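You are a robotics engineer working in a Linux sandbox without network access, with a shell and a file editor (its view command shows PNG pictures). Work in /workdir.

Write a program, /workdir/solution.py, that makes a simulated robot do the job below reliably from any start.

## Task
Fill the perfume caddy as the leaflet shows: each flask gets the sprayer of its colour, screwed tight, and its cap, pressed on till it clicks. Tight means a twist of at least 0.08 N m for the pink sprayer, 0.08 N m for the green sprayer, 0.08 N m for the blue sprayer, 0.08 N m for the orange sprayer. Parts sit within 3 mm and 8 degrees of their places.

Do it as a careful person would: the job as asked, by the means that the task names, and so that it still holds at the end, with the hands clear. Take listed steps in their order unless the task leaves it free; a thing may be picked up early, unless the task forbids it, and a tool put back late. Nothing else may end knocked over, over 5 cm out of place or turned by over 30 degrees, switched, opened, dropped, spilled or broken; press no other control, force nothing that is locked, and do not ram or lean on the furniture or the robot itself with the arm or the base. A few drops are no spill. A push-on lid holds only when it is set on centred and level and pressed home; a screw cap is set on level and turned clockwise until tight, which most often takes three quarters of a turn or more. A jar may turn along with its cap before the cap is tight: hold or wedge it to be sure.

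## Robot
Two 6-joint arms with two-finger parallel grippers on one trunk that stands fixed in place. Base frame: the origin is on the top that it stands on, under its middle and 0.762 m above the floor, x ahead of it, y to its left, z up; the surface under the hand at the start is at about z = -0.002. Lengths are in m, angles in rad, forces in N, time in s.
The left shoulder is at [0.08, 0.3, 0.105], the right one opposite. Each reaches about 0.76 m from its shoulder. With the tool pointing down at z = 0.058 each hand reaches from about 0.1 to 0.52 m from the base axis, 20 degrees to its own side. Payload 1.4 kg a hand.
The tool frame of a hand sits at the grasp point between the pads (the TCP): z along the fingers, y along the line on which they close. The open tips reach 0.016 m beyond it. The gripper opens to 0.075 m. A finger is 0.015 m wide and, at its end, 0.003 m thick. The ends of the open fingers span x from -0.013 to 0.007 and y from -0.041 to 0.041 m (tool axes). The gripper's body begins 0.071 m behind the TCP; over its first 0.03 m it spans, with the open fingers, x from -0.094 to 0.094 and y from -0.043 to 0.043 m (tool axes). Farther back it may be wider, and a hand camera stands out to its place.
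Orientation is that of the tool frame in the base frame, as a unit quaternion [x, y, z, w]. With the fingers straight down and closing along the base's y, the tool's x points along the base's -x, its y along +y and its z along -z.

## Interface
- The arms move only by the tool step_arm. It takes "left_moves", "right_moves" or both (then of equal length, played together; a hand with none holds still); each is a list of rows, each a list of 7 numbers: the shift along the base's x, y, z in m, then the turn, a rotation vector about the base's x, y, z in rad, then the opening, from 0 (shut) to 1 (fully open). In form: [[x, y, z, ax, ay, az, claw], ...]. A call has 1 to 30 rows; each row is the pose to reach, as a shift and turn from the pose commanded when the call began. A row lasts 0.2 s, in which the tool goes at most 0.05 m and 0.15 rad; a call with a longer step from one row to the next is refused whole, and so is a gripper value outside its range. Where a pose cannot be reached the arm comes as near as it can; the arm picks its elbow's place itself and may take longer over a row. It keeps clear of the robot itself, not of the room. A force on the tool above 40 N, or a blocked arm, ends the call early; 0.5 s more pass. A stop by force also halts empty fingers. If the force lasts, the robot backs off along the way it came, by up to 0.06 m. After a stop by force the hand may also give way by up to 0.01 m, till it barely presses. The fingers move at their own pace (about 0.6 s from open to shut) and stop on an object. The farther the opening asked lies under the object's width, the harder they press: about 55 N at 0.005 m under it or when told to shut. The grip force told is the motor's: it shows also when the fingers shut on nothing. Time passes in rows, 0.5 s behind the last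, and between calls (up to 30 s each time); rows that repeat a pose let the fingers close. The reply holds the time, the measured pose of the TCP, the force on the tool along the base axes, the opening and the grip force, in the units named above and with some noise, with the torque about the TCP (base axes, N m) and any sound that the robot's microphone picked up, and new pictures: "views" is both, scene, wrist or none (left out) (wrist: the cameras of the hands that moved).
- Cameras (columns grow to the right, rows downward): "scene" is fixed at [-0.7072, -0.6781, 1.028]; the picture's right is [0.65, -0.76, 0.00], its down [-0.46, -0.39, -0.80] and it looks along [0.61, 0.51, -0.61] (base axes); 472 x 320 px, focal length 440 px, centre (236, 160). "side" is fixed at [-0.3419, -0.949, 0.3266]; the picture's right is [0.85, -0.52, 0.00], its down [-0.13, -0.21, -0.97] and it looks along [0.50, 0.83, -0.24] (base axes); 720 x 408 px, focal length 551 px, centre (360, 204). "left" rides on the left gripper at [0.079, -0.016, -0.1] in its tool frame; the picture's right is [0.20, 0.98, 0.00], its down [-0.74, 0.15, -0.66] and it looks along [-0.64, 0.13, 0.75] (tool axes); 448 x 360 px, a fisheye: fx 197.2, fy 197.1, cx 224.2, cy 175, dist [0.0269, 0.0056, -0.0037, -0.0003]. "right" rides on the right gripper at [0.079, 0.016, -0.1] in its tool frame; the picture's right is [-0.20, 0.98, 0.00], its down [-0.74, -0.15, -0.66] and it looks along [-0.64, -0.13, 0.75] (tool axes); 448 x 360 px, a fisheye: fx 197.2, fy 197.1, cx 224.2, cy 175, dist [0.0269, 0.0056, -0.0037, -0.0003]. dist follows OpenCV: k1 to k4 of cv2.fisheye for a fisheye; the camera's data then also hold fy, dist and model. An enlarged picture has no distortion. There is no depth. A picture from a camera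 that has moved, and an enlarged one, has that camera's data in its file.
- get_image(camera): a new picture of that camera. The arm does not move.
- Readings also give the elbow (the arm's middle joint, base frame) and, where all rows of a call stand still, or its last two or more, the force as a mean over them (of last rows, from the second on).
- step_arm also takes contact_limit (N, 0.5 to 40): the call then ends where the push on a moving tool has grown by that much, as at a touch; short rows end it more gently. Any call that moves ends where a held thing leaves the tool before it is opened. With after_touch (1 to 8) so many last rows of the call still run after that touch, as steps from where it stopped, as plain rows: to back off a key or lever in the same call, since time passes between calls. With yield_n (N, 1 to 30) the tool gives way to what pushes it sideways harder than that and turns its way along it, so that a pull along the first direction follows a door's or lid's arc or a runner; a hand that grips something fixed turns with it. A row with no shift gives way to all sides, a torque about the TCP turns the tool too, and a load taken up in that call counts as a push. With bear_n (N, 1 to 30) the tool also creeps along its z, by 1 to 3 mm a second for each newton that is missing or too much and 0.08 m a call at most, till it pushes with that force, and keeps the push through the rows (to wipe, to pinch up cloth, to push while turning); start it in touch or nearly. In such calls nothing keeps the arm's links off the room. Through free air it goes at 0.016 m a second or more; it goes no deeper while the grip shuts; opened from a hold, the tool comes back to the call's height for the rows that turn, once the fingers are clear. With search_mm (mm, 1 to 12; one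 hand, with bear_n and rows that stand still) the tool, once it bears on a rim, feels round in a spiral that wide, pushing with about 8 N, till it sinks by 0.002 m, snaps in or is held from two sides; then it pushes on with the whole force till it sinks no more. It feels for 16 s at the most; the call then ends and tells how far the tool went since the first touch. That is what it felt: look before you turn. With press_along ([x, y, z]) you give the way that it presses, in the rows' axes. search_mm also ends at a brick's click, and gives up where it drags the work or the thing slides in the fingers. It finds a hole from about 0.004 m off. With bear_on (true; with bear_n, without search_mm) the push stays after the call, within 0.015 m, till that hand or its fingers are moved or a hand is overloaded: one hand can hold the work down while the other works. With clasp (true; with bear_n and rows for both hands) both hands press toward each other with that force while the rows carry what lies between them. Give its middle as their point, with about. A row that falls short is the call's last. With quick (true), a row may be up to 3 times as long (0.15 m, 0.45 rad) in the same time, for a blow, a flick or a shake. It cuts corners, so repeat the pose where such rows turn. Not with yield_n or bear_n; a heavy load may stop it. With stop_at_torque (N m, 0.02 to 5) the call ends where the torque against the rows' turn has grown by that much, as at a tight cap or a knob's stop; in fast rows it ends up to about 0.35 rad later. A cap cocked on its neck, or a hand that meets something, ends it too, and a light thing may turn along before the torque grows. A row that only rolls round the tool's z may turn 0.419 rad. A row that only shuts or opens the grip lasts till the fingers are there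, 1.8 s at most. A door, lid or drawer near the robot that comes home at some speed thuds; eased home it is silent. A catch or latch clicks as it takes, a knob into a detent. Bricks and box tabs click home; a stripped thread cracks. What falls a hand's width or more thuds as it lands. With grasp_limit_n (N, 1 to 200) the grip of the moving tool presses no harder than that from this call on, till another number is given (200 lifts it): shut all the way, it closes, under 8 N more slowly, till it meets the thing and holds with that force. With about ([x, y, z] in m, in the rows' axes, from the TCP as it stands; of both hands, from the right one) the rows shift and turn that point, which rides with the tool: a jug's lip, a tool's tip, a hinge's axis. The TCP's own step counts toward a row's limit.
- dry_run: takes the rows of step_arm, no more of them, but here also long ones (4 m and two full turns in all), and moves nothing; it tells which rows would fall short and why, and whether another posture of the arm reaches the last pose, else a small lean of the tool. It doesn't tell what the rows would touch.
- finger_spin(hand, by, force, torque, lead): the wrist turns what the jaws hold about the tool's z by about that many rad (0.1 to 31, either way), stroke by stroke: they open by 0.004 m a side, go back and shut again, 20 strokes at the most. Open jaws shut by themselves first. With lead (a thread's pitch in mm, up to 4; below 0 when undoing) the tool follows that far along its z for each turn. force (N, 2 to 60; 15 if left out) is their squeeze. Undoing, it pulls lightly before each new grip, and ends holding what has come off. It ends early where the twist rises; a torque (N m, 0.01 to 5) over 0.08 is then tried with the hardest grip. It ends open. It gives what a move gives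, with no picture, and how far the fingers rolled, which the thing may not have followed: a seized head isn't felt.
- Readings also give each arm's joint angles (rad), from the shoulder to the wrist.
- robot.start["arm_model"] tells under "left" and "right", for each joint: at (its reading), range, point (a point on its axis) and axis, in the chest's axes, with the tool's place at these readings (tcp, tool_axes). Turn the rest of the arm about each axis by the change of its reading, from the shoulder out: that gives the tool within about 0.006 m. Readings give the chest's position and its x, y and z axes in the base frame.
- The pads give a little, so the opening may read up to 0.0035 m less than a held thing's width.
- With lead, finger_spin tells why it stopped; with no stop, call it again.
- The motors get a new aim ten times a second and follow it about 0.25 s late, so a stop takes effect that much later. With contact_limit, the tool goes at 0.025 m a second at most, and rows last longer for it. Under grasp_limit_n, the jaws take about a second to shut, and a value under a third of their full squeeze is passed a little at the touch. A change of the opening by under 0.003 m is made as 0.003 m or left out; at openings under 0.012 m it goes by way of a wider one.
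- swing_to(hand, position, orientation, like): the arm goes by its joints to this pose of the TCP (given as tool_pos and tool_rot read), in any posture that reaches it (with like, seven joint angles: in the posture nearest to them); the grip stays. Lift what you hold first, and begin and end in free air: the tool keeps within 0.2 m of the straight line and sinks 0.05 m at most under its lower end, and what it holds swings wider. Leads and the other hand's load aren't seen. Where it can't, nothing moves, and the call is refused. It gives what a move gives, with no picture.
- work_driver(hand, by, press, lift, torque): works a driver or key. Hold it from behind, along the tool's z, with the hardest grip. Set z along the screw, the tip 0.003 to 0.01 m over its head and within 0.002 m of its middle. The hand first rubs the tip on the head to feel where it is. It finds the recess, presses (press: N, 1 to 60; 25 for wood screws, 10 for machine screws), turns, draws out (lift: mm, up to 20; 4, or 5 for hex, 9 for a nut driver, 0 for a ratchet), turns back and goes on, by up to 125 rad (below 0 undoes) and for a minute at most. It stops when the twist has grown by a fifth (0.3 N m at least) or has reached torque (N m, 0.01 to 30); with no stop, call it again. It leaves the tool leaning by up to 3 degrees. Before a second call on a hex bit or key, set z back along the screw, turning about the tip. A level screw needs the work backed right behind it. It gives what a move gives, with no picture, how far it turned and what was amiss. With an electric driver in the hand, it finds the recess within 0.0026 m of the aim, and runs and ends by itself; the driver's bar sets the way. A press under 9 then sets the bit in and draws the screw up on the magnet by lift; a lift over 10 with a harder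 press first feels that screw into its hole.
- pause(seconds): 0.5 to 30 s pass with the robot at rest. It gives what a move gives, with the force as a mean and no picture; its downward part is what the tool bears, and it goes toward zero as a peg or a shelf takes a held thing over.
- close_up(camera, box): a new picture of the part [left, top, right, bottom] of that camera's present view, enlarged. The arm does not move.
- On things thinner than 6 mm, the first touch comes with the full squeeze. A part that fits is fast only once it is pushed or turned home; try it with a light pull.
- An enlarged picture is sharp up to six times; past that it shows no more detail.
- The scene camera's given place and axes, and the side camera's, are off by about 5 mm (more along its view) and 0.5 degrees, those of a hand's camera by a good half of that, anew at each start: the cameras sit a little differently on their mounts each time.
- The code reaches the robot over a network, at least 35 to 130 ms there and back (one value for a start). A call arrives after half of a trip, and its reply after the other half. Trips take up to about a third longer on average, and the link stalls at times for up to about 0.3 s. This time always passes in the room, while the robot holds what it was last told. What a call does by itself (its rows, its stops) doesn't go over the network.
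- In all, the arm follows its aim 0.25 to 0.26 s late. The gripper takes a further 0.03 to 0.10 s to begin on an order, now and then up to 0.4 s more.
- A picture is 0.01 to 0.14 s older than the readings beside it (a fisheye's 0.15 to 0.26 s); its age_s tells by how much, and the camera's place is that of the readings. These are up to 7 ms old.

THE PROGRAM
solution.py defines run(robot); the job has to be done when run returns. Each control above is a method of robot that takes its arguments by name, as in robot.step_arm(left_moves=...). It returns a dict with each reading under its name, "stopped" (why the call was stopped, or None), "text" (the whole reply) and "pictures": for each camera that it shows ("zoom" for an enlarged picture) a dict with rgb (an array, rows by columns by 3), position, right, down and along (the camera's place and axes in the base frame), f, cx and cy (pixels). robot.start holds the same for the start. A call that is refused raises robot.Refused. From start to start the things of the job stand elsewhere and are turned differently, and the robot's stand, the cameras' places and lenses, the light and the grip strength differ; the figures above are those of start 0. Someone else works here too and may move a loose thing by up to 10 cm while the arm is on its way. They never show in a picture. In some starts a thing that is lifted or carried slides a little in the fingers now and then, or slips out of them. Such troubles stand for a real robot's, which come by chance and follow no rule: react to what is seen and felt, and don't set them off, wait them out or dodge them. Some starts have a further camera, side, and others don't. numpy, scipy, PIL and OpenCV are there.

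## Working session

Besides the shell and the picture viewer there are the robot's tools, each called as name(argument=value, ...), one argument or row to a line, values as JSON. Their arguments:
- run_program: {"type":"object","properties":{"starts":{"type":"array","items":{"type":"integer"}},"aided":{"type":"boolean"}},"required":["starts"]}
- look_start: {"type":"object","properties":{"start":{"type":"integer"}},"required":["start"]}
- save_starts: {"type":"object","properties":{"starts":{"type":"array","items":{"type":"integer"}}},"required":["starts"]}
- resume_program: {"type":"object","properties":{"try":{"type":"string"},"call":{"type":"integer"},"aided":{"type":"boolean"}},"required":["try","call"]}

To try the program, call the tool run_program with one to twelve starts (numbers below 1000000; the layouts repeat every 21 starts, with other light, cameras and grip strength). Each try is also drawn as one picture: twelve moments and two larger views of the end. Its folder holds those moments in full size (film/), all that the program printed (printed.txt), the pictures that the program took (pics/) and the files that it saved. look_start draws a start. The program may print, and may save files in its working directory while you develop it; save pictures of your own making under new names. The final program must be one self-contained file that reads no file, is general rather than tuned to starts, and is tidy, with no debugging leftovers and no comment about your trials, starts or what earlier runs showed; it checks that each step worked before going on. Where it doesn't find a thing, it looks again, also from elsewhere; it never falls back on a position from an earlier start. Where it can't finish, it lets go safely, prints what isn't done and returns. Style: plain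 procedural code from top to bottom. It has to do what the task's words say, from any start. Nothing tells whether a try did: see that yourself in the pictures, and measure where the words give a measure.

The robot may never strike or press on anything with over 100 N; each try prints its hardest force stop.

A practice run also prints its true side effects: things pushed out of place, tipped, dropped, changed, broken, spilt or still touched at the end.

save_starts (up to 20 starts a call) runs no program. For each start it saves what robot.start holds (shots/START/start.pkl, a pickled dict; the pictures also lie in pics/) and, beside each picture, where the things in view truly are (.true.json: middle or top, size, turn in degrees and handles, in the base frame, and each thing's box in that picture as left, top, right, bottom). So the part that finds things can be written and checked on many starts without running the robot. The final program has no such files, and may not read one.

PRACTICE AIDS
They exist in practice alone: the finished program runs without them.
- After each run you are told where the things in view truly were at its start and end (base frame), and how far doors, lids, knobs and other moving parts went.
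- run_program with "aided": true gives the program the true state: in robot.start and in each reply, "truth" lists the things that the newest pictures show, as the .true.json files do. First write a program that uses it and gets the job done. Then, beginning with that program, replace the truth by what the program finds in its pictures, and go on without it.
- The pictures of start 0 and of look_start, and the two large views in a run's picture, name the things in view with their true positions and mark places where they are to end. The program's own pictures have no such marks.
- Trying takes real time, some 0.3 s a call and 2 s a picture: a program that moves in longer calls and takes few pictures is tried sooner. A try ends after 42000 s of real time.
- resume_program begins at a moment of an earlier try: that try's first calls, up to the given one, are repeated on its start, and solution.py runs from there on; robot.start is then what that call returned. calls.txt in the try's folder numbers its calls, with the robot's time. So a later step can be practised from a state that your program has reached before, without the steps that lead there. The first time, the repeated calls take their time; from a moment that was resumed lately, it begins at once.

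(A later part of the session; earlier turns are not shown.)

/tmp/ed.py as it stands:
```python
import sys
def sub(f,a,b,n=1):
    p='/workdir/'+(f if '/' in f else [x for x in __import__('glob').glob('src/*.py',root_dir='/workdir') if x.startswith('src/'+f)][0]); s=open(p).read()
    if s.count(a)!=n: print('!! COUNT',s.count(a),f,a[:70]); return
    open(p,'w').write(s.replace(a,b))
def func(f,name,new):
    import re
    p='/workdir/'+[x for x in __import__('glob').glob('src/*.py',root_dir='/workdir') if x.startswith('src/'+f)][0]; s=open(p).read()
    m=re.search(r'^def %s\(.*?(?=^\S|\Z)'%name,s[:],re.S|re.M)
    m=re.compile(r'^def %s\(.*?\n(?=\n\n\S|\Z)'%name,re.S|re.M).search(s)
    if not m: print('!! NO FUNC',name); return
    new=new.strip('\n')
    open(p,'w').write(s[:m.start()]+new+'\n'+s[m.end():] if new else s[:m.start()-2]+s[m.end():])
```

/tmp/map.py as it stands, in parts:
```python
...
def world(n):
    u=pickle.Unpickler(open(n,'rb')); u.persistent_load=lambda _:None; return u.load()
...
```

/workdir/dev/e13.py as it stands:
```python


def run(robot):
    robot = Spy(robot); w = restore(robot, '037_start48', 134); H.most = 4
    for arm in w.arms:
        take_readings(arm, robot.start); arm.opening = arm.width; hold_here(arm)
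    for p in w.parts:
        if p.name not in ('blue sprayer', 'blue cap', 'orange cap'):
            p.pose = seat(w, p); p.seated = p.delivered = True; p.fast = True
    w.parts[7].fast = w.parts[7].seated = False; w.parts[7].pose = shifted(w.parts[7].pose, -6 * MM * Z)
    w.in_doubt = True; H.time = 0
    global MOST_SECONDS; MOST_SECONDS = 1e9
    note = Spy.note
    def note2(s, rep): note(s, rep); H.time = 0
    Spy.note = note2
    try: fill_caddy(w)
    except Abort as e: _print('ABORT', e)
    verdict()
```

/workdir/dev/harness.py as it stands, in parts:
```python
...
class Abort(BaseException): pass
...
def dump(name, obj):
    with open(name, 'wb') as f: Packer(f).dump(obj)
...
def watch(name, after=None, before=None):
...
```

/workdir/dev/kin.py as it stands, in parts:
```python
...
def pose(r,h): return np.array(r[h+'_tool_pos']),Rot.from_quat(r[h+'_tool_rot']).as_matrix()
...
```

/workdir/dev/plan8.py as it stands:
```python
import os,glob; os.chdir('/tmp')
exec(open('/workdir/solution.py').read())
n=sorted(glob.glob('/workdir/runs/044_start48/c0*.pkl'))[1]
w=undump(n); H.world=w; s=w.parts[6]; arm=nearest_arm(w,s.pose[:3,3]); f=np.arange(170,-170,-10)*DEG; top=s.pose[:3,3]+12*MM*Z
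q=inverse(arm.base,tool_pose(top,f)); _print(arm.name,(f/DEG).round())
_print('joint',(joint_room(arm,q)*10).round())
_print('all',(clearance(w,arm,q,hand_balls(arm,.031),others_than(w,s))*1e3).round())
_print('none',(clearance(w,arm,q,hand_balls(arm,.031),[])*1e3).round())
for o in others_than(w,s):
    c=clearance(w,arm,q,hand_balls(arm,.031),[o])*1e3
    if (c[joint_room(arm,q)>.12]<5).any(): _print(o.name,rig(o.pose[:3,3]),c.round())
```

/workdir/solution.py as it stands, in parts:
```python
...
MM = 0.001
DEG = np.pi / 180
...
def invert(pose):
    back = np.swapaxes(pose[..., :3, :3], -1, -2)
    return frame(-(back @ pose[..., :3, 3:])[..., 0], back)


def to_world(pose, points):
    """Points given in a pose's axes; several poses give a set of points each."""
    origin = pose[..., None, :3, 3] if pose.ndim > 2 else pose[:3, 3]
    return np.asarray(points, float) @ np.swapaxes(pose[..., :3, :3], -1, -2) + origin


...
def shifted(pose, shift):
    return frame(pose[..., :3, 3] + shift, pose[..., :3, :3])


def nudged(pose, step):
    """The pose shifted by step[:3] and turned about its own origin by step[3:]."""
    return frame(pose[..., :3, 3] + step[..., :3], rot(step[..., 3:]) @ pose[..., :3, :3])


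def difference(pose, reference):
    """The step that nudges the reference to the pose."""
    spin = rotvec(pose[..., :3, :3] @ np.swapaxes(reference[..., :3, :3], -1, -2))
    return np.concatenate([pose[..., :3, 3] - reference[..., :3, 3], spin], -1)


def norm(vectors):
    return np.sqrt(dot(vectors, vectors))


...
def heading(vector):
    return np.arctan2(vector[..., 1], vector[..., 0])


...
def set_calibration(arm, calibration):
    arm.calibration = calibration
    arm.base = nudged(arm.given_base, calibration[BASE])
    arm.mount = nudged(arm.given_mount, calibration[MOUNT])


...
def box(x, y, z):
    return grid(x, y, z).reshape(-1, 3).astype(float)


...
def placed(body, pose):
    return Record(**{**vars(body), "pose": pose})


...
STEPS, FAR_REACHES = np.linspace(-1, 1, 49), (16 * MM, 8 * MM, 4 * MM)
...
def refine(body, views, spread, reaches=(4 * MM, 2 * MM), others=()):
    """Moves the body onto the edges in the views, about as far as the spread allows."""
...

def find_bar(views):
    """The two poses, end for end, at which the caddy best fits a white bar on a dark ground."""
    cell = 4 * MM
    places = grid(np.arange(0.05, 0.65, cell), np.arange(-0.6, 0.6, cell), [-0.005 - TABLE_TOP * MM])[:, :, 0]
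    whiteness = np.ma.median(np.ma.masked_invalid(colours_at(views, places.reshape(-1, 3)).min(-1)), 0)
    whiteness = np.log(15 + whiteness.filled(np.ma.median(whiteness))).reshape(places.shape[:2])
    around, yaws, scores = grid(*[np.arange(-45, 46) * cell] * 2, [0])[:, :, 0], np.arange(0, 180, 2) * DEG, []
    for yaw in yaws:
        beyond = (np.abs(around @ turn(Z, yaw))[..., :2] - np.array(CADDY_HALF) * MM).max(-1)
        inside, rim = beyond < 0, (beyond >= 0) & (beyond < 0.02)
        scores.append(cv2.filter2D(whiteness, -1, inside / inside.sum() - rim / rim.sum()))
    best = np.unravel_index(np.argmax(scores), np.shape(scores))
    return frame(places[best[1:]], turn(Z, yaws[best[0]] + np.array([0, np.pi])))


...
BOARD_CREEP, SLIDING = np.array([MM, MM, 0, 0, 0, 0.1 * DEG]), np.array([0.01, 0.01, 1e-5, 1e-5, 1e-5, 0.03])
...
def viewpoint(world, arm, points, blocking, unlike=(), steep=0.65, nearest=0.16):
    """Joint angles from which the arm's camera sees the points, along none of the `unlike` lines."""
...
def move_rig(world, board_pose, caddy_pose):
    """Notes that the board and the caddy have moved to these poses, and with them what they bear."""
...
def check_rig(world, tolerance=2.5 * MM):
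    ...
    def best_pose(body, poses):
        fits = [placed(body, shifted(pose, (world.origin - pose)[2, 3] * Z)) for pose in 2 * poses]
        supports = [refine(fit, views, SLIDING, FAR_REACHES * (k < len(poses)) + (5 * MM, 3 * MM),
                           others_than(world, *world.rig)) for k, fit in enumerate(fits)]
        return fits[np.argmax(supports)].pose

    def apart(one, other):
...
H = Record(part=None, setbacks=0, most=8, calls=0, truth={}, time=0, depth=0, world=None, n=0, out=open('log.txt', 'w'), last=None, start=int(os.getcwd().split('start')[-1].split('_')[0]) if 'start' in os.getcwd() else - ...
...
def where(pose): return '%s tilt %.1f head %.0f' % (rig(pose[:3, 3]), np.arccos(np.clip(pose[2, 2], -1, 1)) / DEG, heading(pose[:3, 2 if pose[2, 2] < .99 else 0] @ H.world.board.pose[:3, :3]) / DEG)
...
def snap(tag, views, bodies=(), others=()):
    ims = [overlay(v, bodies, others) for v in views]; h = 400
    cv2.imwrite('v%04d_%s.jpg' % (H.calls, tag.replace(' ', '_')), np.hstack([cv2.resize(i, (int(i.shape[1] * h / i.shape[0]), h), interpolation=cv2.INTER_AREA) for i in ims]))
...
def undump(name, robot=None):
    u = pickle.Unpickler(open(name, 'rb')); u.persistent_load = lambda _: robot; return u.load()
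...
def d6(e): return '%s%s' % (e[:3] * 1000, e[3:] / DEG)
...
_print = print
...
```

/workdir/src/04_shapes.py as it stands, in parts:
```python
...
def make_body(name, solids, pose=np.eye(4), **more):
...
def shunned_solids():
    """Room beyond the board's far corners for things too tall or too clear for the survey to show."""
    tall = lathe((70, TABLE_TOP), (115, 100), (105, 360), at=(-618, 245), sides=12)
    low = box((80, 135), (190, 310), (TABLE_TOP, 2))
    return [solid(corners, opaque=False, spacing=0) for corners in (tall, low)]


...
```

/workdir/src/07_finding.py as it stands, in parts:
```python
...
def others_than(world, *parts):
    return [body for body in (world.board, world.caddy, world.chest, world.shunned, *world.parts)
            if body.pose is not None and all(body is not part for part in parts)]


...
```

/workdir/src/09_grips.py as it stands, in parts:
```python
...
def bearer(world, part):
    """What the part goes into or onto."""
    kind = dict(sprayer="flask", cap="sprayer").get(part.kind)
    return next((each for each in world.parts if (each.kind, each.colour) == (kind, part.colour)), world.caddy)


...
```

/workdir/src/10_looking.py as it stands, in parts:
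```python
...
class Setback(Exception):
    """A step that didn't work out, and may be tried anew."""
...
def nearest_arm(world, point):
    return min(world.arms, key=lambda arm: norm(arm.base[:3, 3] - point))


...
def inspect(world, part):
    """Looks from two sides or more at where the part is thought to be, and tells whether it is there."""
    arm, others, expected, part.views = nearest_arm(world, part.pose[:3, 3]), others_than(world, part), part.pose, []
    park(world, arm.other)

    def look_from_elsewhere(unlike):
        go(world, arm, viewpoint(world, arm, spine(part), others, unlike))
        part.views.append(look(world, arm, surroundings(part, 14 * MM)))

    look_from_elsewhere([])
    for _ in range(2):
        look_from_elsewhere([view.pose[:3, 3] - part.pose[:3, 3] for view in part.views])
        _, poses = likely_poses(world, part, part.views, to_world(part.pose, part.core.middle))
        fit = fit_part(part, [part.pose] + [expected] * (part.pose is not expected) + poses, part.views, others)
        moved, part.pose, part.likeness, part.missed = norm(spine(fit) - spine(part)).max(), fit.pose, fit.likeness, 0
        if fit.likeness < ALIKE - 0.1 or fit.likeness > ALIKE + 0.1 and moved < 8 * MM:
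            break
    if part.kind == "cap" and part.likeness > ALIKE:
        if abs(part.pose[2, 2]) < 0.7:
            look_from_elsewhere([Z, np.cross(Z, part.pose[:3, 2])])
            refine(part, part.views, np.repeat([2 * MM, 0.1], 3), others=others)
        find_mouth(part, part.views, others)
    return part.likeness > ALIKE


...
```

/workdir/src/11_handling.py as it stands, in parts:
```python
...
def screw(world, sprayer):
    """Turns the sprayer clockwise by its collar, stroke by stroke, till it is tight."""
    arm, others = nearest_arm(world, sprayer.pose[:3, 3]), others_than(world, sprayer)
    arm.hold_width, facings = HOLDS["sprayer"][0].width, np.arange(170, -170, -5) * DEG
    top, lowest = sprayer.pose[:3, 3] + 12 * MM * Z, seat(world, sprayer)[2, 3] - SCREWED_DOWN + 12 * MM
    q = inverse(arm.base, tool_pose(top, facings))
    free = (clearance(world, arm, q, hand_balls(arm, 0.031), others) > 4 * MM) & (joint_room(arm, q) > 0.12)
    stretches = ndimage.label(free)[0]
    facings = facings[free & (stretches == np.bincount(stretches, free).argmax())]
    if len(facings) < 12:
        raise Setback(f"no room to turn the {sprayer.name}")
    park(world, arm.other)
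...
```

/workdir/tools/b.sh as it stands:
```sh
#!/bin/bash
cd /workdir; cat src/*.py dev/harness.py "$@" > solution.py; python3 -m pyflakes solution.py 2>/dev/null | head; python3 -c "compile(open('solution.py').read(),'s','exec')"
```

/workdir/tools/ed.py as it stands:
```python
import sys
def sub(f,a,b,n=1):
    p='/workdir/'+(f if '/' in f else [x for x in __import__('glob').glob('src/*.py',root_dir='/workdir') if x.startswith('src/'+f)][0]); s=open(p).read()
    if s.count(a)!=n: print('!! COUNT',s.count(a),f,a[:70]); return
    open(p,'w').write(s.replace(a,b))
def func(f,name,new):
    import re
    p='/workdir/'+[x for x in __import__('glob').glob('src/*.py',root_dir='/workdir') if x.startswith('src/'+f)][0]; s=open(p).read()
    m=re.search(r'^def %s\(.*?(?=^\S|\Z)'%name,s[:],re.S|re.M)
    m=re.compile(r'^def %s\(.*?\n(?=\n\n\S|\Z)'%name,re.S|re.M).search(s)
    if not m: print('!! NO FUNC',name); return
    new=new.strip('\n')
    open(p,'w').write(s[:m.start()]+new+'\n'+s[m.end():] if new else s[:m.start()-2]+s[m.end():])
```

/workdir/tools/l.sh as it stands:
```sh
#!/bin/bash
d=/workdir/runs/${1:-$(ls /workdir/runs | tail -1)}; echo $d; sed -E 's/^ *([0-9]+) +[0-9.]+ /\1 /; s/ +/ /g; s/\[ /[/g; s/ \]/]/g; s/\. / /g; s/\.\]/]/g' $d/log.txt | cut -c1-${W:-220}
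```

View /workdir/runs/044_start48/v0168_insp_blue_sprayer.jpg

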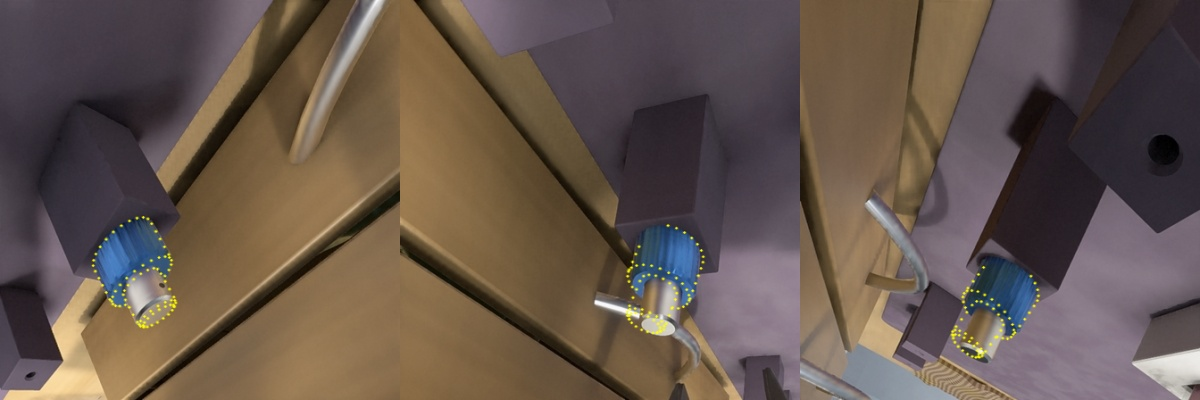

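```bash
cd /workdir && python3 - <<'EOF'
exec(open('/workdir/tools/ed.py').read())
sub('10', """    look_from_elsewhere([])
    for _ in range(2):""", """    look_from_elsewhere([])
    for _ in range(3):""")
sub('dev/e13.py', "    for arm in w.arms:\n", "    w.shunned = make_body('shunned', shunned_solids(), w.shunned.pose)\n    for arm in w.arms:\n")
EOF
tools/b.sh dev/e13.py
```

```text
(no output)
```

resume_program(
  try="036_start48",
  call=3504,
  aided=true,
)

```text
start 48: the program ran to its end; ended at 4558 s after 288 calls; force stops 0; side effects: none; picture: runs/045_start48/film.png
truly, at the start (base frame, m): pink scent flask middle [0.377, 0.31, 0.04], turned 24.0 degrees; green scent flask middle [0.32, 0.169, 0.04], turned -123.0 degrees; blue scent flask middle [0.43, -0.375, 0.04], turned -144.0 degrees; orange scent flask middle [0.239, -0.379, 0.04], turned 5.0 degrees; little funnel middle [0.445, -0.308, 0.024], turned 111.0 degrees; dropper middle [0.238, -0.316, 0.032], turned -179.0 degrees; pink sprayer middle [0.317, 0.314, 0.016], turned -81.0 degrees; pink flask cap middle [0.284, 0.24, 0.019], turned 36.0 degrees; green sprayer middle [0.231, 0.165, 0.016], turned 24.0 degrees; green flask cap middle [0.441, 0.307, 0.019], turned 177.0 degrees; blue sprayer middle [0.42, -0.04, 0.049], turned 175.0 degrees; blue flask cap middle [0.288, -0.36, 0.019], turned -171.0 degrees; orange sprayer middle [0.385, -0.066, 0.016], turned -17.0 degrees; orange flask cap middle [0.337, -0.402, 0.019], turned 142.0 degrees; lipstick stand middle [0.557, -0.257, 0.015], turned 90.0 degrees; perfume caddy middle [0.308, -0.151, 0.023], turned -90.0 degrees
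truly, at the end (base frame, m): pink scent flask middle [0.312, -0.042, 0.046], turned -92.0 degrees; green scent flask middle [0.312, -0.102, 0.046], turned 177.0 degrees; blue scent flask middle [0.312, -0.162, 0.046], turned -4.0 degrees; orange scent flask middle [0.312, -0.222, 0.046], turned 0.0 degrees; little funnel middle [0.291, -0.279, 0.052], turned 177.0 degrees; dropper middle [0.337, -0.281, 0.039], turned -92.0 degrees; pink sprayer middle [0.312, -0.042, 0.062], turned -85.0 degrees; pink flask cap middle [0.312, -0.042, 0.1], turned 88.0 degrees; green sprayer middle [0.312, -0.102, 0.062], turned -115.0 degrees; green flask cap middle [0.312, -0.102, 0.1], turned -160.0 degrees; blue sprayer middle [0.312, -0.162, 0.062], turned 16.0 degrees; blue flask cap middle [0.338, -0.348, 0.019], turned 173.0 degrees; orange sprayer middle [0.312, -0.222, 0.062], turned -132.0 degrees; orange flask cap middle [0.337, -0.41, 0.019], turned 142.0 degrees; perfume caddy middle [0.312, -0.16, 0.023], turned -90.0 degrees; checked cloth middle [0.32, 0.48, 0.003], its own corners [[0.219, 0.367, 0.003], [0.425, 0.371, 0.003], [0.417, 0.585, 0.005], [0.209, 0.578, 0.002]], 98% lying open
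truly, parts that move: upper vanity chest drawer slides from 0 (shut) to 150 (open) mm: 0 at the start, 0 to 0 on the way, 0 at the end
ABORT setbacks
setbacks 5 unfinished ['orange sprayer', 'blue cap', 'orange cap'] MB 181 cpu 31
```

```bash
cd /workdir; W=170 tools/l.sh 045_start48 | grep -E 'NOTE|inspect|SETBACK|CRASH|ABORT|DONE|pick|!!' | grep -v "torque grew" | head -60
```

```text
135 !! swing_to None 
136 !! swing_to None 
153 NOTE check_rig [25.5 -16.3 0][-0 -0 -2] [3.1 -9.5 0][0 -0 -0.8] TRUE@153 [9.1 3.9 -10.5] tilt 0 yaw -90.0
167 inspect blue sprayer True 0.50 [-91 134.1 30.4] tilt 0.9 head 36 mid [-91.1 133.8 14.4] TRUE@167 [-91.2 135.2 14.5] tilt 0 yaw -168.0
167 pick right worth -8 w22 h4 tilt 38 slope 0 pitch 39 way [0.2 0.3 74.9]
216 inspect blue sprayer True 0.50 [11.9 2.6 50.6] tilt 0.5 head 95 mid [12 2.6 34.6] TRUE@216 [11 2.9 34.5] tilt 0 yaw -161.0
308 inspect blue sprayer True 0.55 [12.4 2.7 44.4] tilt 0.7 head 91 mid [12.5 2.5 28.4] TRUE@308 [11.1 3.9 28.5] tilt 0 yaw 16.0
308 DONE blue sprayer
316 inspect orange sprayer True 0.56 [71.8 2.4 44.3] tilt 1.0 head 96 mid [72 2.2 28.3] TRUE@316 [71 3.1 28.5] tilt 0 yaw -132.0
316 SETBACK in screw : no room to turn the orange sprayer
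332 NOTE check_rig [25.5 -16.3 0][-0 -0 -2] [3.1 -9.5 0][0 -0 -0.8] TRUE@332 [9.1 3.9 -10.5] tilt 0 yaw -90.0
341 inspect orange sprayer True 0.57 [71.9 2.3 44.4] tilt 0.7 head 94 mid [72.1 2.2 28.4] TRUE@341 [71 3.1 28.5] tilt 0 yaw -132.0
341 SETBACK in screw : no room to turn the orange sprayer
359 NOTE check_rig [25.5 -16.3 0][-0 -0 -2] [3.1 -9.5 0][0 -0 -0.8] TRUE@359 [9.1 3.9 -10.5] tilt 0 yaw -90.0
369 inspect orange sprayer True 0.56 [71.5 2.8 44.2] tilt 0.7 head 97 mid [71.4 2.6 28.2] TRUE@369 [71 3.1 28.5] tilt 0 yaw -132.0
369 SETBACK in screw : no room to turn the orange sprayer
385 NOTE check_rig [25.5 -16.3 0][-0 -0 -2] [3.1 -9.5 0][0 -0 -0.8] TRUE@385 [9.1 3.9 -10.5] tilt 0 yaw -90.0
394 inspect orange sprayer True 0.55 [71.9 2.2 44.2] tilt 0.8 head 100 mid [72 2 28.2] TRUE@394 [71 3.1 28.5] tilt 0 yaw -132.0
394 SETBACK in screw : no room to turn the orange sprayer
412 NOTE check_rig [25.5 -16.3 0][-0 -0 -2] [3.1 -9.5 0][0 -0 -0.8] TRUE@412 [9.1 3.9 -10.5] tilt 0 yaw -90.0
422 inspect orange sprayer True 0.55 [71.5 3.1 44.3] tilt 0.8 head 94 mid [71.2 3.1 28.3] TRUE@422 [71 3.1 28.5] tilt 0 yaw -132.0
422 SETBACK in screw : no room to turn the orange sprayer
```

```bash
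cd /workdir && sed -i 's/044_start48/045_start48/; s/\[1\]$/[2]/; s/w.parts\[6\]/w.parts[7]/' dev/plan8.py && python3 dev/plan8.py | tr -s ' ' | sed 's/\. / /g'
```

```text
right [ 170 160 150 140 130 120 110 100 90 80 70 60 50 40 30 20 10 0 -10 -20 -30 -40 -50 -60 -70 -80 -90 -100 -110 -120 -130 -140 -150.
 -160.]
joint [ -5 -3 -1 1 3 3 3 3 3 3 3 3 3 3 3 3 3 3 3 3 3 3 3 3 3 3 3 1 -1 -2 -4 -6 -8 -11.]
all [-50 -50 -50 4 4 4 4 4 4 4 4 4 4 4 4 4 4 4 4 4 4 4 4 4 4 4 4 4 4 -50 -50 -50 -50 -50.]
none [-50 -50 -50 20 20 20 20 20 20 20 20 20 20 20 20 20 20 20 20 20 20 20 20 20 20 20 20 20 20 -50 -50 -50 -50 -50.]
orange flask [72.5 2.1 12 ] [-50 -50 -50 4 4 4 4 4 4 4 4 4 4 4 4 4 4 4 4 4 4 4 4 4 4 4 4 4 4 -50 -50 -50 -50 -50.]
```

```bash
cd /workdir && python3 - <<'EOF'
exec(open('/workdir/tools/ed.py').read())
sub('11', "nearest_arm(world, sprayer.pose[:3, 3]), others_than(world, sprayer)\n", "nearest_arm(world, sprayer.pose[:3, 3]), others_than(world, sprayer, bearer(world, sprayer))\n")
EOF
tools/b.sh dev/e13.py
```

```text
(no output)
```

resume_program(
  try="036_start48",
  call=3504,
  aided=true,
)

```text
start 48: the program ran to its end; ended at 4692 s after 403 calls; force stops 0; side effects: none; picture: runs/046_start48/film.png
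truly, at the start (base frame, m): pink scent flask middle [0.377, 0.31, 0.04], turned 24.0 degrees; green scent flask middle [0.32, 0.169, 0.04], turned -123.0 degrees; blue scent flask middle [0.43, -0.375, 0.04], turned -144.0 degrees; orange scent flask middle [0.239, -0.379, 0.04], turned 5.0 degrees; little funnel middle [0.445, -0.308, 0.024], turned 111.0 degrees; dropper middle [0.238, -0.316, 0.032], turned -179.0 degrees; pink sprayer middle [0.317, 0.314, 0.016], turned -81.0 degrees; pink flask cap middle [0.284, 0.24, 0.019], turned 36.0 degrees; green sprayer middle [0.231, 0.165, 0.016], turned 24.0 degrees; green flask cap middle [0.441, 0.307, 0.019], turned 177.0 degrees; blue sprayer middle [0.42, -0.04, 0.049], turned 175.0 degrees; blue flask cap middle [0.288, -0.36, 0.019], turned -171.0 degrees; orange sprayer middle [0.385, -0.066, 0.016], turned -17.0 degrees; orange flask cap middle [0.337, -0.402, 0.019], turned 142.0 degrees; lipstick stand middle [0.557, -0.257, 0.015], turned 90.0 degrees; perfume caddy middle [0.308, -0.151, 0.023], turned -90.0 degrees
truly, at the end (base frame, m): pink scent flask middle [0.312, -0.042, 0.046], turned -92.0 degrees; green scent flask middle [0.312, -0.102, 0.046], turned 177.0 degrees; blue scent flask middle [0.312, -0.163, 0.046], turned -3.0 degrees; orange scent flask middle [0.311, -0.223, 0.046], turned -3.0 degrees; little funnel middle [0.291, -0.279, 0.052], turned 177.0 degrees; dropper middle [0.337, -0.281, 0.039], turned -92.0 degrees; pink sprayer middle [0.312, -0.042, 0.062], turned -85.0 degrees; pink flask cap middle [0.312, -0.042, 0.1], turned 88.0 degrees; green sprayer middle [0.312, -0.102, 0.062], turned -115.0 degrees; green flask cap middle [0.312, -0.102, 0.1], turned -160.0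 degrees; blue sprayer middle [0.312, -0.163, 0.062], turned 18.0 degrees; blue flask cap middle [0.312, -0.163, 0.1], turned -91.0 degrees; orange sprayer middle [0.311, -0.223, 0.062], turned -135.0 degrees; orange flask cap middle [0.311, -0.223, 0.1], turned -167.0 degrees; face wash tube cap middle [0.258, -0.512, 0.031], turned 87.0 degrees; checked cloth middle [0.32, 0.48, 0.003], its own corners [[0.219, 0.367, 0.003], [0.425, 0.371, 0.003], [0.417, 0.585, 0.005], [0.209, 0.578, 0.002]], 98% lying open
truly, parts that move: upper vanity chest drawer slides from 0 (shut) to 150 (open) mm: 0 at the start, 0 to 0 on the way, 0 at the end
setbacks 0 unfinished [] MB 203 cpu 30
```

```bash
cd /workdir; W=150 tools/l.sh 046_start48 | grep -E 'NOTE|SETBACK|CRASH|ABORT|DONE|PRINT|!!' | grep -v "torque grew" | head -40
```

```text
135 !! swing_to None 
136 !! swing_to None 
153 NOTE check_rig [25.5 -15 0][0 -0 -2.1] [3 -8.1 0][-0 -0 -0.8] TRUE@153 [9.1 3.9 -10.5] tilt 0 yaw -90.0
306 PRINT The blue sprayer is tight at 0.28 N m.
306 DONE blue sprayer
344 PRINT The orange sprayer is tight at 0.24 N m.
344 DONE orange sprayer
421 !! step_arm None heard: snap
423 DONE blue cap
479 !! step_arm None heard: snap
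481 DONE orange cap
```

```bash
cd /workdir && cat > dev/e14.py <<'EOF'
def _dump(*a):
    f = sys._getframe(2); dump('rigviews.pkl', (f.f_locals['world'], f.f_locals['views'])); raise Abort('dumped')
watch('find_bar', None, _dump)
EOF
tools/b.sh dev/e13.py dev/e14.py
```

```text
(no output)
```

resume_program(
  try="036_start48",
  call=3504,
)

```text
start 48: the program ran to its end; ended at 4183 s after 19 calls; force stops 0; side effects: none; picture: runs/047_start48/film.png
truly, at the start (base frame, m): pink scent flask middle [0.377, 0.31, 0.04], turned 24.0 degrees; green scent flask middle [0.32, 0.169, 0.04], turned -123.0 degrees; blue scent flask middle [0.43, -0.375, 0.04], turned -144.0 degrees; orange scent flask middle [0.239, -0.379, 0.04], turned 5.0 degrees; little funnel middle [0.445, -0.308, 0.024], turned 111.0 degrees; dropper middle [0.238, -0.316, 0.032], turned -179.0 degrees; pink sprayer middle [0.317, 0.314, 0.016], turned -81.0 degrees; pink flask cap middle [0.284, 0.24, 0.019], turned 36.0 degrees; green sprayer middle [0.231, 0.165, 0.016], turned 24.0 degrees; green flask cap middle [0.441, 0.307, 0.019], turned 177.0 degrees; blue sprayer middle [0.42, -0.04, 0.049], turned 175.0 degrees; blue flask cap middle [0.288, -0.36, 0.019], turned -171.0 degrees; orange sprayer middle [0.385, -0.066, 0.016], turned -17.0 degrees; orange flask cap middle [0.337, -0.402, 0.019], turned 142.0 degrees; lipstick stand middle [0.557, -0.257, 0.015], turned 90.0 degrees; perfume caddy middle [0.308, -0.151, 0.023], turned -90.0 degrees
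truly, at the end (base frame, m): pink scent flask middle [0.312, -0.042, 0.046], turned -92.0 degrees; green scent flask middle [0.312, -0.102, 0.046], turned 177.0 degrees; blue scent flask middle [0.311, -0.162, 0.046], turned 0.0 degrees; orange scent flask middle [0.312, -0.222, 0.046], turned 0.0 degrees; little funnel middle [0.291, -0.279, 0.052], turned 177.0 degrees; dropper middle [0.337, -0.281, 0.039], turned -92.0 degrees; pink sprayer middle [0.312, -0.042, 0.062], turned -85.0 degrees; pink flask cap middle [0.312, -0.042, 0.1], turned 88.0 degrees; green sprayer middle [0.312, -0.102, 0.062], turned -115.0 degrees; green flask cap middle [0.312, -0.102, 0.1], turned -159.0 degrees; blue sprayer middle [0.442, -0.058, 0.048], turned -168.0 degrees; blue flask cap middle [0.338, -0.348, 0.019], turned 173.0 degrees; orange sprayer middle [0.312, -0.222, 0.062], turned -132.0 degrees; orange flask cap middle [0.337, -0.41, 0.019], turned 142.0 degrees; perfume caddy middle [0.312, -0.16, 0.023], turned -90.0 degrees; purple work board middle [0.357, -0.075, 0.028], turned -92.0 degrees
ABORT dumped
setbacks 0 unfinished ['blue sprayer', 'orange sprayer', 'blue cap', 'orange cap'] MB 117 cpu 1
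```

```bash
cd /workdir && tools/b.sh; cat > dev/plan9.py <<'EOF'
import os,glob; os.chdir('/tmp')
exec(open('/workdir/solution.py').read())
w,views=undump('/workdir/runs/047_start48/rigviews.pkl'); H.world=w
np.set_printoptions(precision=2)
def show(t,b,s=0): _print(t,d6(difference(b.pose,w.origin)),'%.3f'%s)
_print('origin yaw',heading(w.origin[:3,0])/DEG)
for it in range(2):
    fits=[]
    for pose in (w.caddy.pose,*find_bar(views[::3])):
        for far in (1,0):
            f=placed(w.caddy,shifted(pose,(w.origin-pose)[2,3]*Z)); f.s=refine(f,views,SLIDING,FAR_REACHES*far+(5*MM,3*MM),others_than(w,*w.rig)); show(far,f,f.s); fits.append(f)
    f=max(fits,key=lambda f:f.s); move_rig(w,w.board.pose,f.pose)
for k in range(3):
    g=placed(f,f.pose); s=refine(g,views[3*k:3*k+3],SLIDING,(5*MM,3*MM),others_than(w,*w.rig)); show('view%d'%k,g,s)
H.calls=0; snap('rig',views[::3],[f],others_than(w,*w.rig))
EOF
python3 dev/plan9.py
```

```text
origin yaw -89.24123287243965
1 [ 2.71 -8.63  0.  ][-0.   -0.   -0.76] 0.604
0 [ 2.74 -0.46  0.  ][-0.   -0.   -0.75] 0.498
1 [328.69 313.48   0.  ][  0.     0.   179.24] 0.000
0 [328.69 313.48   0.  ][  0.     0.   179.24] 0.000
1 [328.69 313.48   0.  ][ 0.    0.   -0.76] 0.000
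0 [328.69 313.48   0.  ][ 0.    0.   -0.76] 0.000
1 [ 2.73 -8.52  0.  ][-0.   -0.   -0.72] 0.660
0 [ 2.73 -8.53  0.  ][-0.   -0.   -0.72] 0.660
1 [328.69 313.48   0.  ][  0.     0.   179.24] 0.000
0 [328.69 313.48   0.  ][  0.     0.   179.24] 0.000
1 [328.69 313.48   0.  ][ 0.    0.   -0.76] 0.000
0 [328.69 313.48   0.  ][ 0.    0.   -0.76] 0.000
view0 [ 2.76 -8.41  0.  ][-0.   -0.   -0.58] 0.749
view1 [ 2.54 -7.66  0.  ][-0.  -0.  -0.8] 0.754
view2 [ 3.29 -9.24  0.  ][-0.   -0.   -0.99] 0.678
```

View /tmp/v0000_rig.jpg

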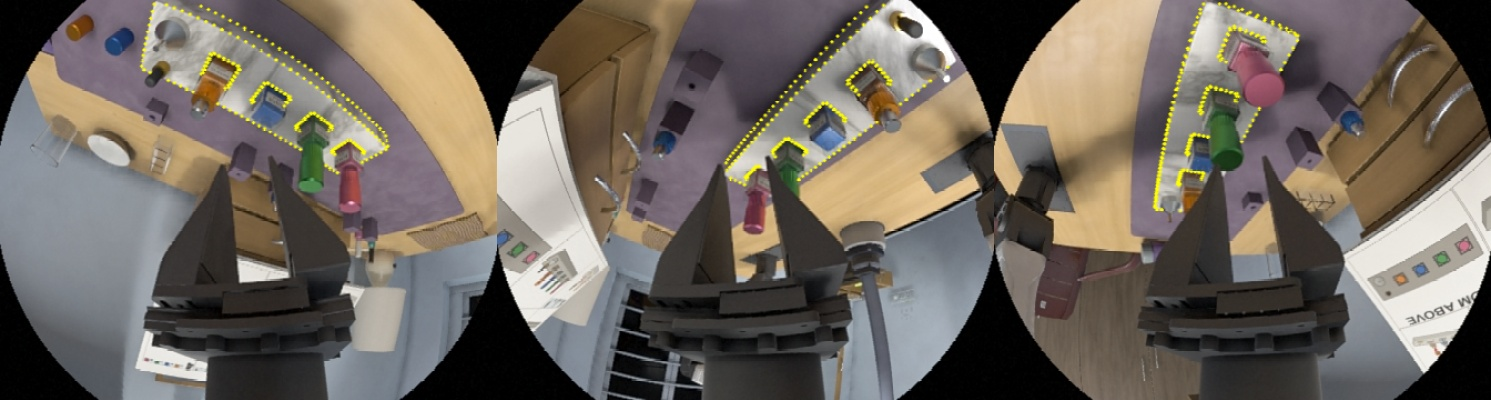

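```bash
cd /workdir && cat > /tmp/e.py <<'EOF'
exec(open('/workdir/tools/ed.py').read())
sub('06', '''def find_bar(views):
    """The two poses, end for end, at which the caddy best fits a white bar on a dark ground."""''', '''def find_bar(views, near=0.0, reach=1.0):
    """The two poses, end for end, at which the caddy best fits a white bar on a dark ground near a point."""''')
sub('06', "np.unravel_index(np.argmax(scores), np.shape(scores))", "np.unravel_index(np.where(norm(places - near) < reach, scores, -np.inf).argmax(), np.shape(scores))")
sub('10', '''        return fits[np.argmax(supports)].pose
''', '''        return fits[np.argmax(supports - 0.02 * (np.arange(len(fits)) % len(poses) > 0))].pose
''')
func('10', 'check_rig', '''
def slide_to_fit(world, body, poses, views):
    """Where a body of the rig best fits the views, slid from near the poses. The first of them is favoured."""
    fits = []
    for pose in poses:
        for reaches in ((5 * MM, 3 * MM), (*FAR_REACHES, 3 * MM)):
            fit = placed(body, shifted(pose, (world.origin - pose)[2, 3] * Z))
            fit.support = refine(fit, views, SLIDING, reaches, others_than(world, *world.rig)) - 0.02 * bool(fits)
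            fits.append(fit)
    return max(fits, key=lambda fit: fit.support).pose


def check_rig(world, tolerance=2.5 * MM):
    """When in doubt, looks whether the caddy or the board has moved."""
    if not world.in_doubt:
        return
    arm, views, world.in_doubt = nearest_arm(world, world.caddy.pose[:3, 3]), [], False
    park(world, arm.other)
    set_calibration(arm, arm.belief)
    corners = to_world(world.caddy.pose, world.caddy.solids[0].corners)
    for _ in range(3):
        sights = [view.pose[:3, 3] - corners.mean(0) for view in views[::3]]
        go(world, arm, viewpoint(world, arm, corners, [], sights, 0.8, 0.25))
        views += overview(arm)

    def apart(one, other):
        return norm(to_world(other @ invert(one), corners) - corners).mean()

    caddy = slide_to_fit(world, world.caddy, [world.caddy.pose, *find_bar(views[::3], corners.mean(0), 0.13)], views)
    carried = caddy @ invert(world.caddy.pose) @ world.board.pose
    around = shifted(world.board.pose, box(*[(-0.025, 0, 0.025)] * 2, (0,)))
    board = slide_to_fit(world, world.board, [carried, *around], views)
    if apart(board, caddy) < 3 * MM:
        board = caddy = slide_to_fit(world, make_body("rig", world.board.solids + world.caddy.solids), [caddy], views)
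    if max(apart(world.board.pose, board), apart(world.caddy.pose, caddy)) > tolerance:
        move_rig(world, board, caddy)
''')
EOF
python3 /tmp/e.py; tools/b.sh; awk 'length>120' src/*.py; cat > dev/plan9.py <<'EOF'
import os,glob; os.chdir('/tmp')
exec(open('/workdir/solution.py').read())
np.set_printoptions(precision=2)
def park(*a): pass
go=viewpoint=park
# believed poses are displaced on purpose; the check has to come back to the same answer
for dc,db in (((0,0,0),(0,0,0)),((60,-50,8),(26,-15,-2)),((-40,70,-10),(0,0,0)),((3,-9,-.7),(26,-15,-2)),((20,20,1),(50,20,1)),((0,-90,0),(26,-50,0))):
    w,views=undump('/workdir/runs/047_start48/rigviews.pkl'); H.world=w; it=iter([views[:3],views[3:6],views[6:]])
    overview=lambda arm: next(it)
    N=lambda d: nudged(w.origin,np.r_[d[0]*MM,d[1]*MM,0,0,0,d[2]*DEG])
    move_rig(w,N(db),N(dc)); w.in_doubt=True; t=time.time(); check_rig(w)
    _print(dc,db,d6(difference(w.board.pose,w.origin)),d6(difference(w.caddy.pose,w.origin)),'%.1fs'%(time.time()-t))
EOF
python3 dev/plan9.py
```

```text
(0, 0, 0) (0, 0, 0) [ 25.1  -15.11  -0.  ][-0.   -0.   -2.09] [ 2.7  -8.62  0.  ][-0.   -0.   -0.76] 2.6s
(60, -50, 8) (26, -15, -2) [ 25.08 -15.26   0.  ][-0.  -0.  -2.1] [ 2.71 -8.68  0.  ][-0.  -0.  -0.8] 2.5s
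(-40, 70, -10) (0, 0, 0) [ 25.05 -15.09  -0.  ][-0.  -0.  -2.1] [ 2.66 -8.53  0.  ][-0.   -0.   -0.78] 2.5s
(3, -9, -0.7) (26, -15, -2) [ 26. -15.   0.][ 0.  0. -2.] [ 3. -9.  0.][ 0.   0.  -0.7] 2.5s
(20, 20, 1) (50, 20, 1) [ 25.1  -15.24  -0.  ][-0.   -0.   -2.09] [ 2.67 -8.93  0.  ][-0.   -0.   -0.77] 2.5s
(0, -90, 0) (26, -50, 0) [ 25.08 -15.26  -0.  ][-0.   -0.   -2.09] [ 2.67 -9.04  0.  ][ 0.   -0.   -0.77] 2.5s
```

```bash
cd /workdir && cp -r src bak/src_047 && cat dev/drop.py && cat > dev/inject.py <<'EOF'


# ---- random setbacks (starts >= 700)
if H.start >= 700:
    H.most = 60; _rng = np.random.default_rng(H.start)
    def _inject(r, *a, **k):
        names = [f.name for f in traceback.extract_stack() if f.name != 'g']
        if H.world and 'work_on' in names and 'recover' not in names and _rng.random() < .022:
            raise Setback('INJECTED ' + '>'.join(names[names.index('work_on') + 1:-1]))
    watch('straight', _inject); watch('turn_collar', _inject); watch('confirm', _inject); watch('go', lambda *a: _rng.random() < .3 and _inject(0))
EOF
```

```text
# ---- stress test: drop parts once, in starts >= 500
if H.start >= 500:
    H.most = 30; _R = np.random.default_rng(H.start); _left = {'funnel', 'dropper', *[c + ' ' + k for k, n in (('flask', 1), ('sprayer', 1), ('cap', 3)) for c in _R.choice(COLOURS, n, replace=False)]}
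    _take0 = take
    def take(world, pick):
        arm = _take0(world, pick)
        if pick.part.name in _left:
            _left.remove(pick.part.name); say('NOTE dropping', pick.part.name)
            set_opening(arm, arm.hold_width + .008); set_opening(arm, 0); send(arm, [arm.command] * 5); arm.robot.get_image(camera='scene')
            raise Setback('dropped on purpose ' + true(pick.part.name))
        return arm
```

```bash
cd /workdir && sed -i 's/^if H.start >= 500:/if 500 <= H.start < 700:/' dev/drop.py && sed -i 's/< .022/< .05/' dev/inject.py && tools/b.sh dev/drop.py dev/inject.py; rm -rf runs/04[1-3]_*/pics
```

```text
(no output)
```

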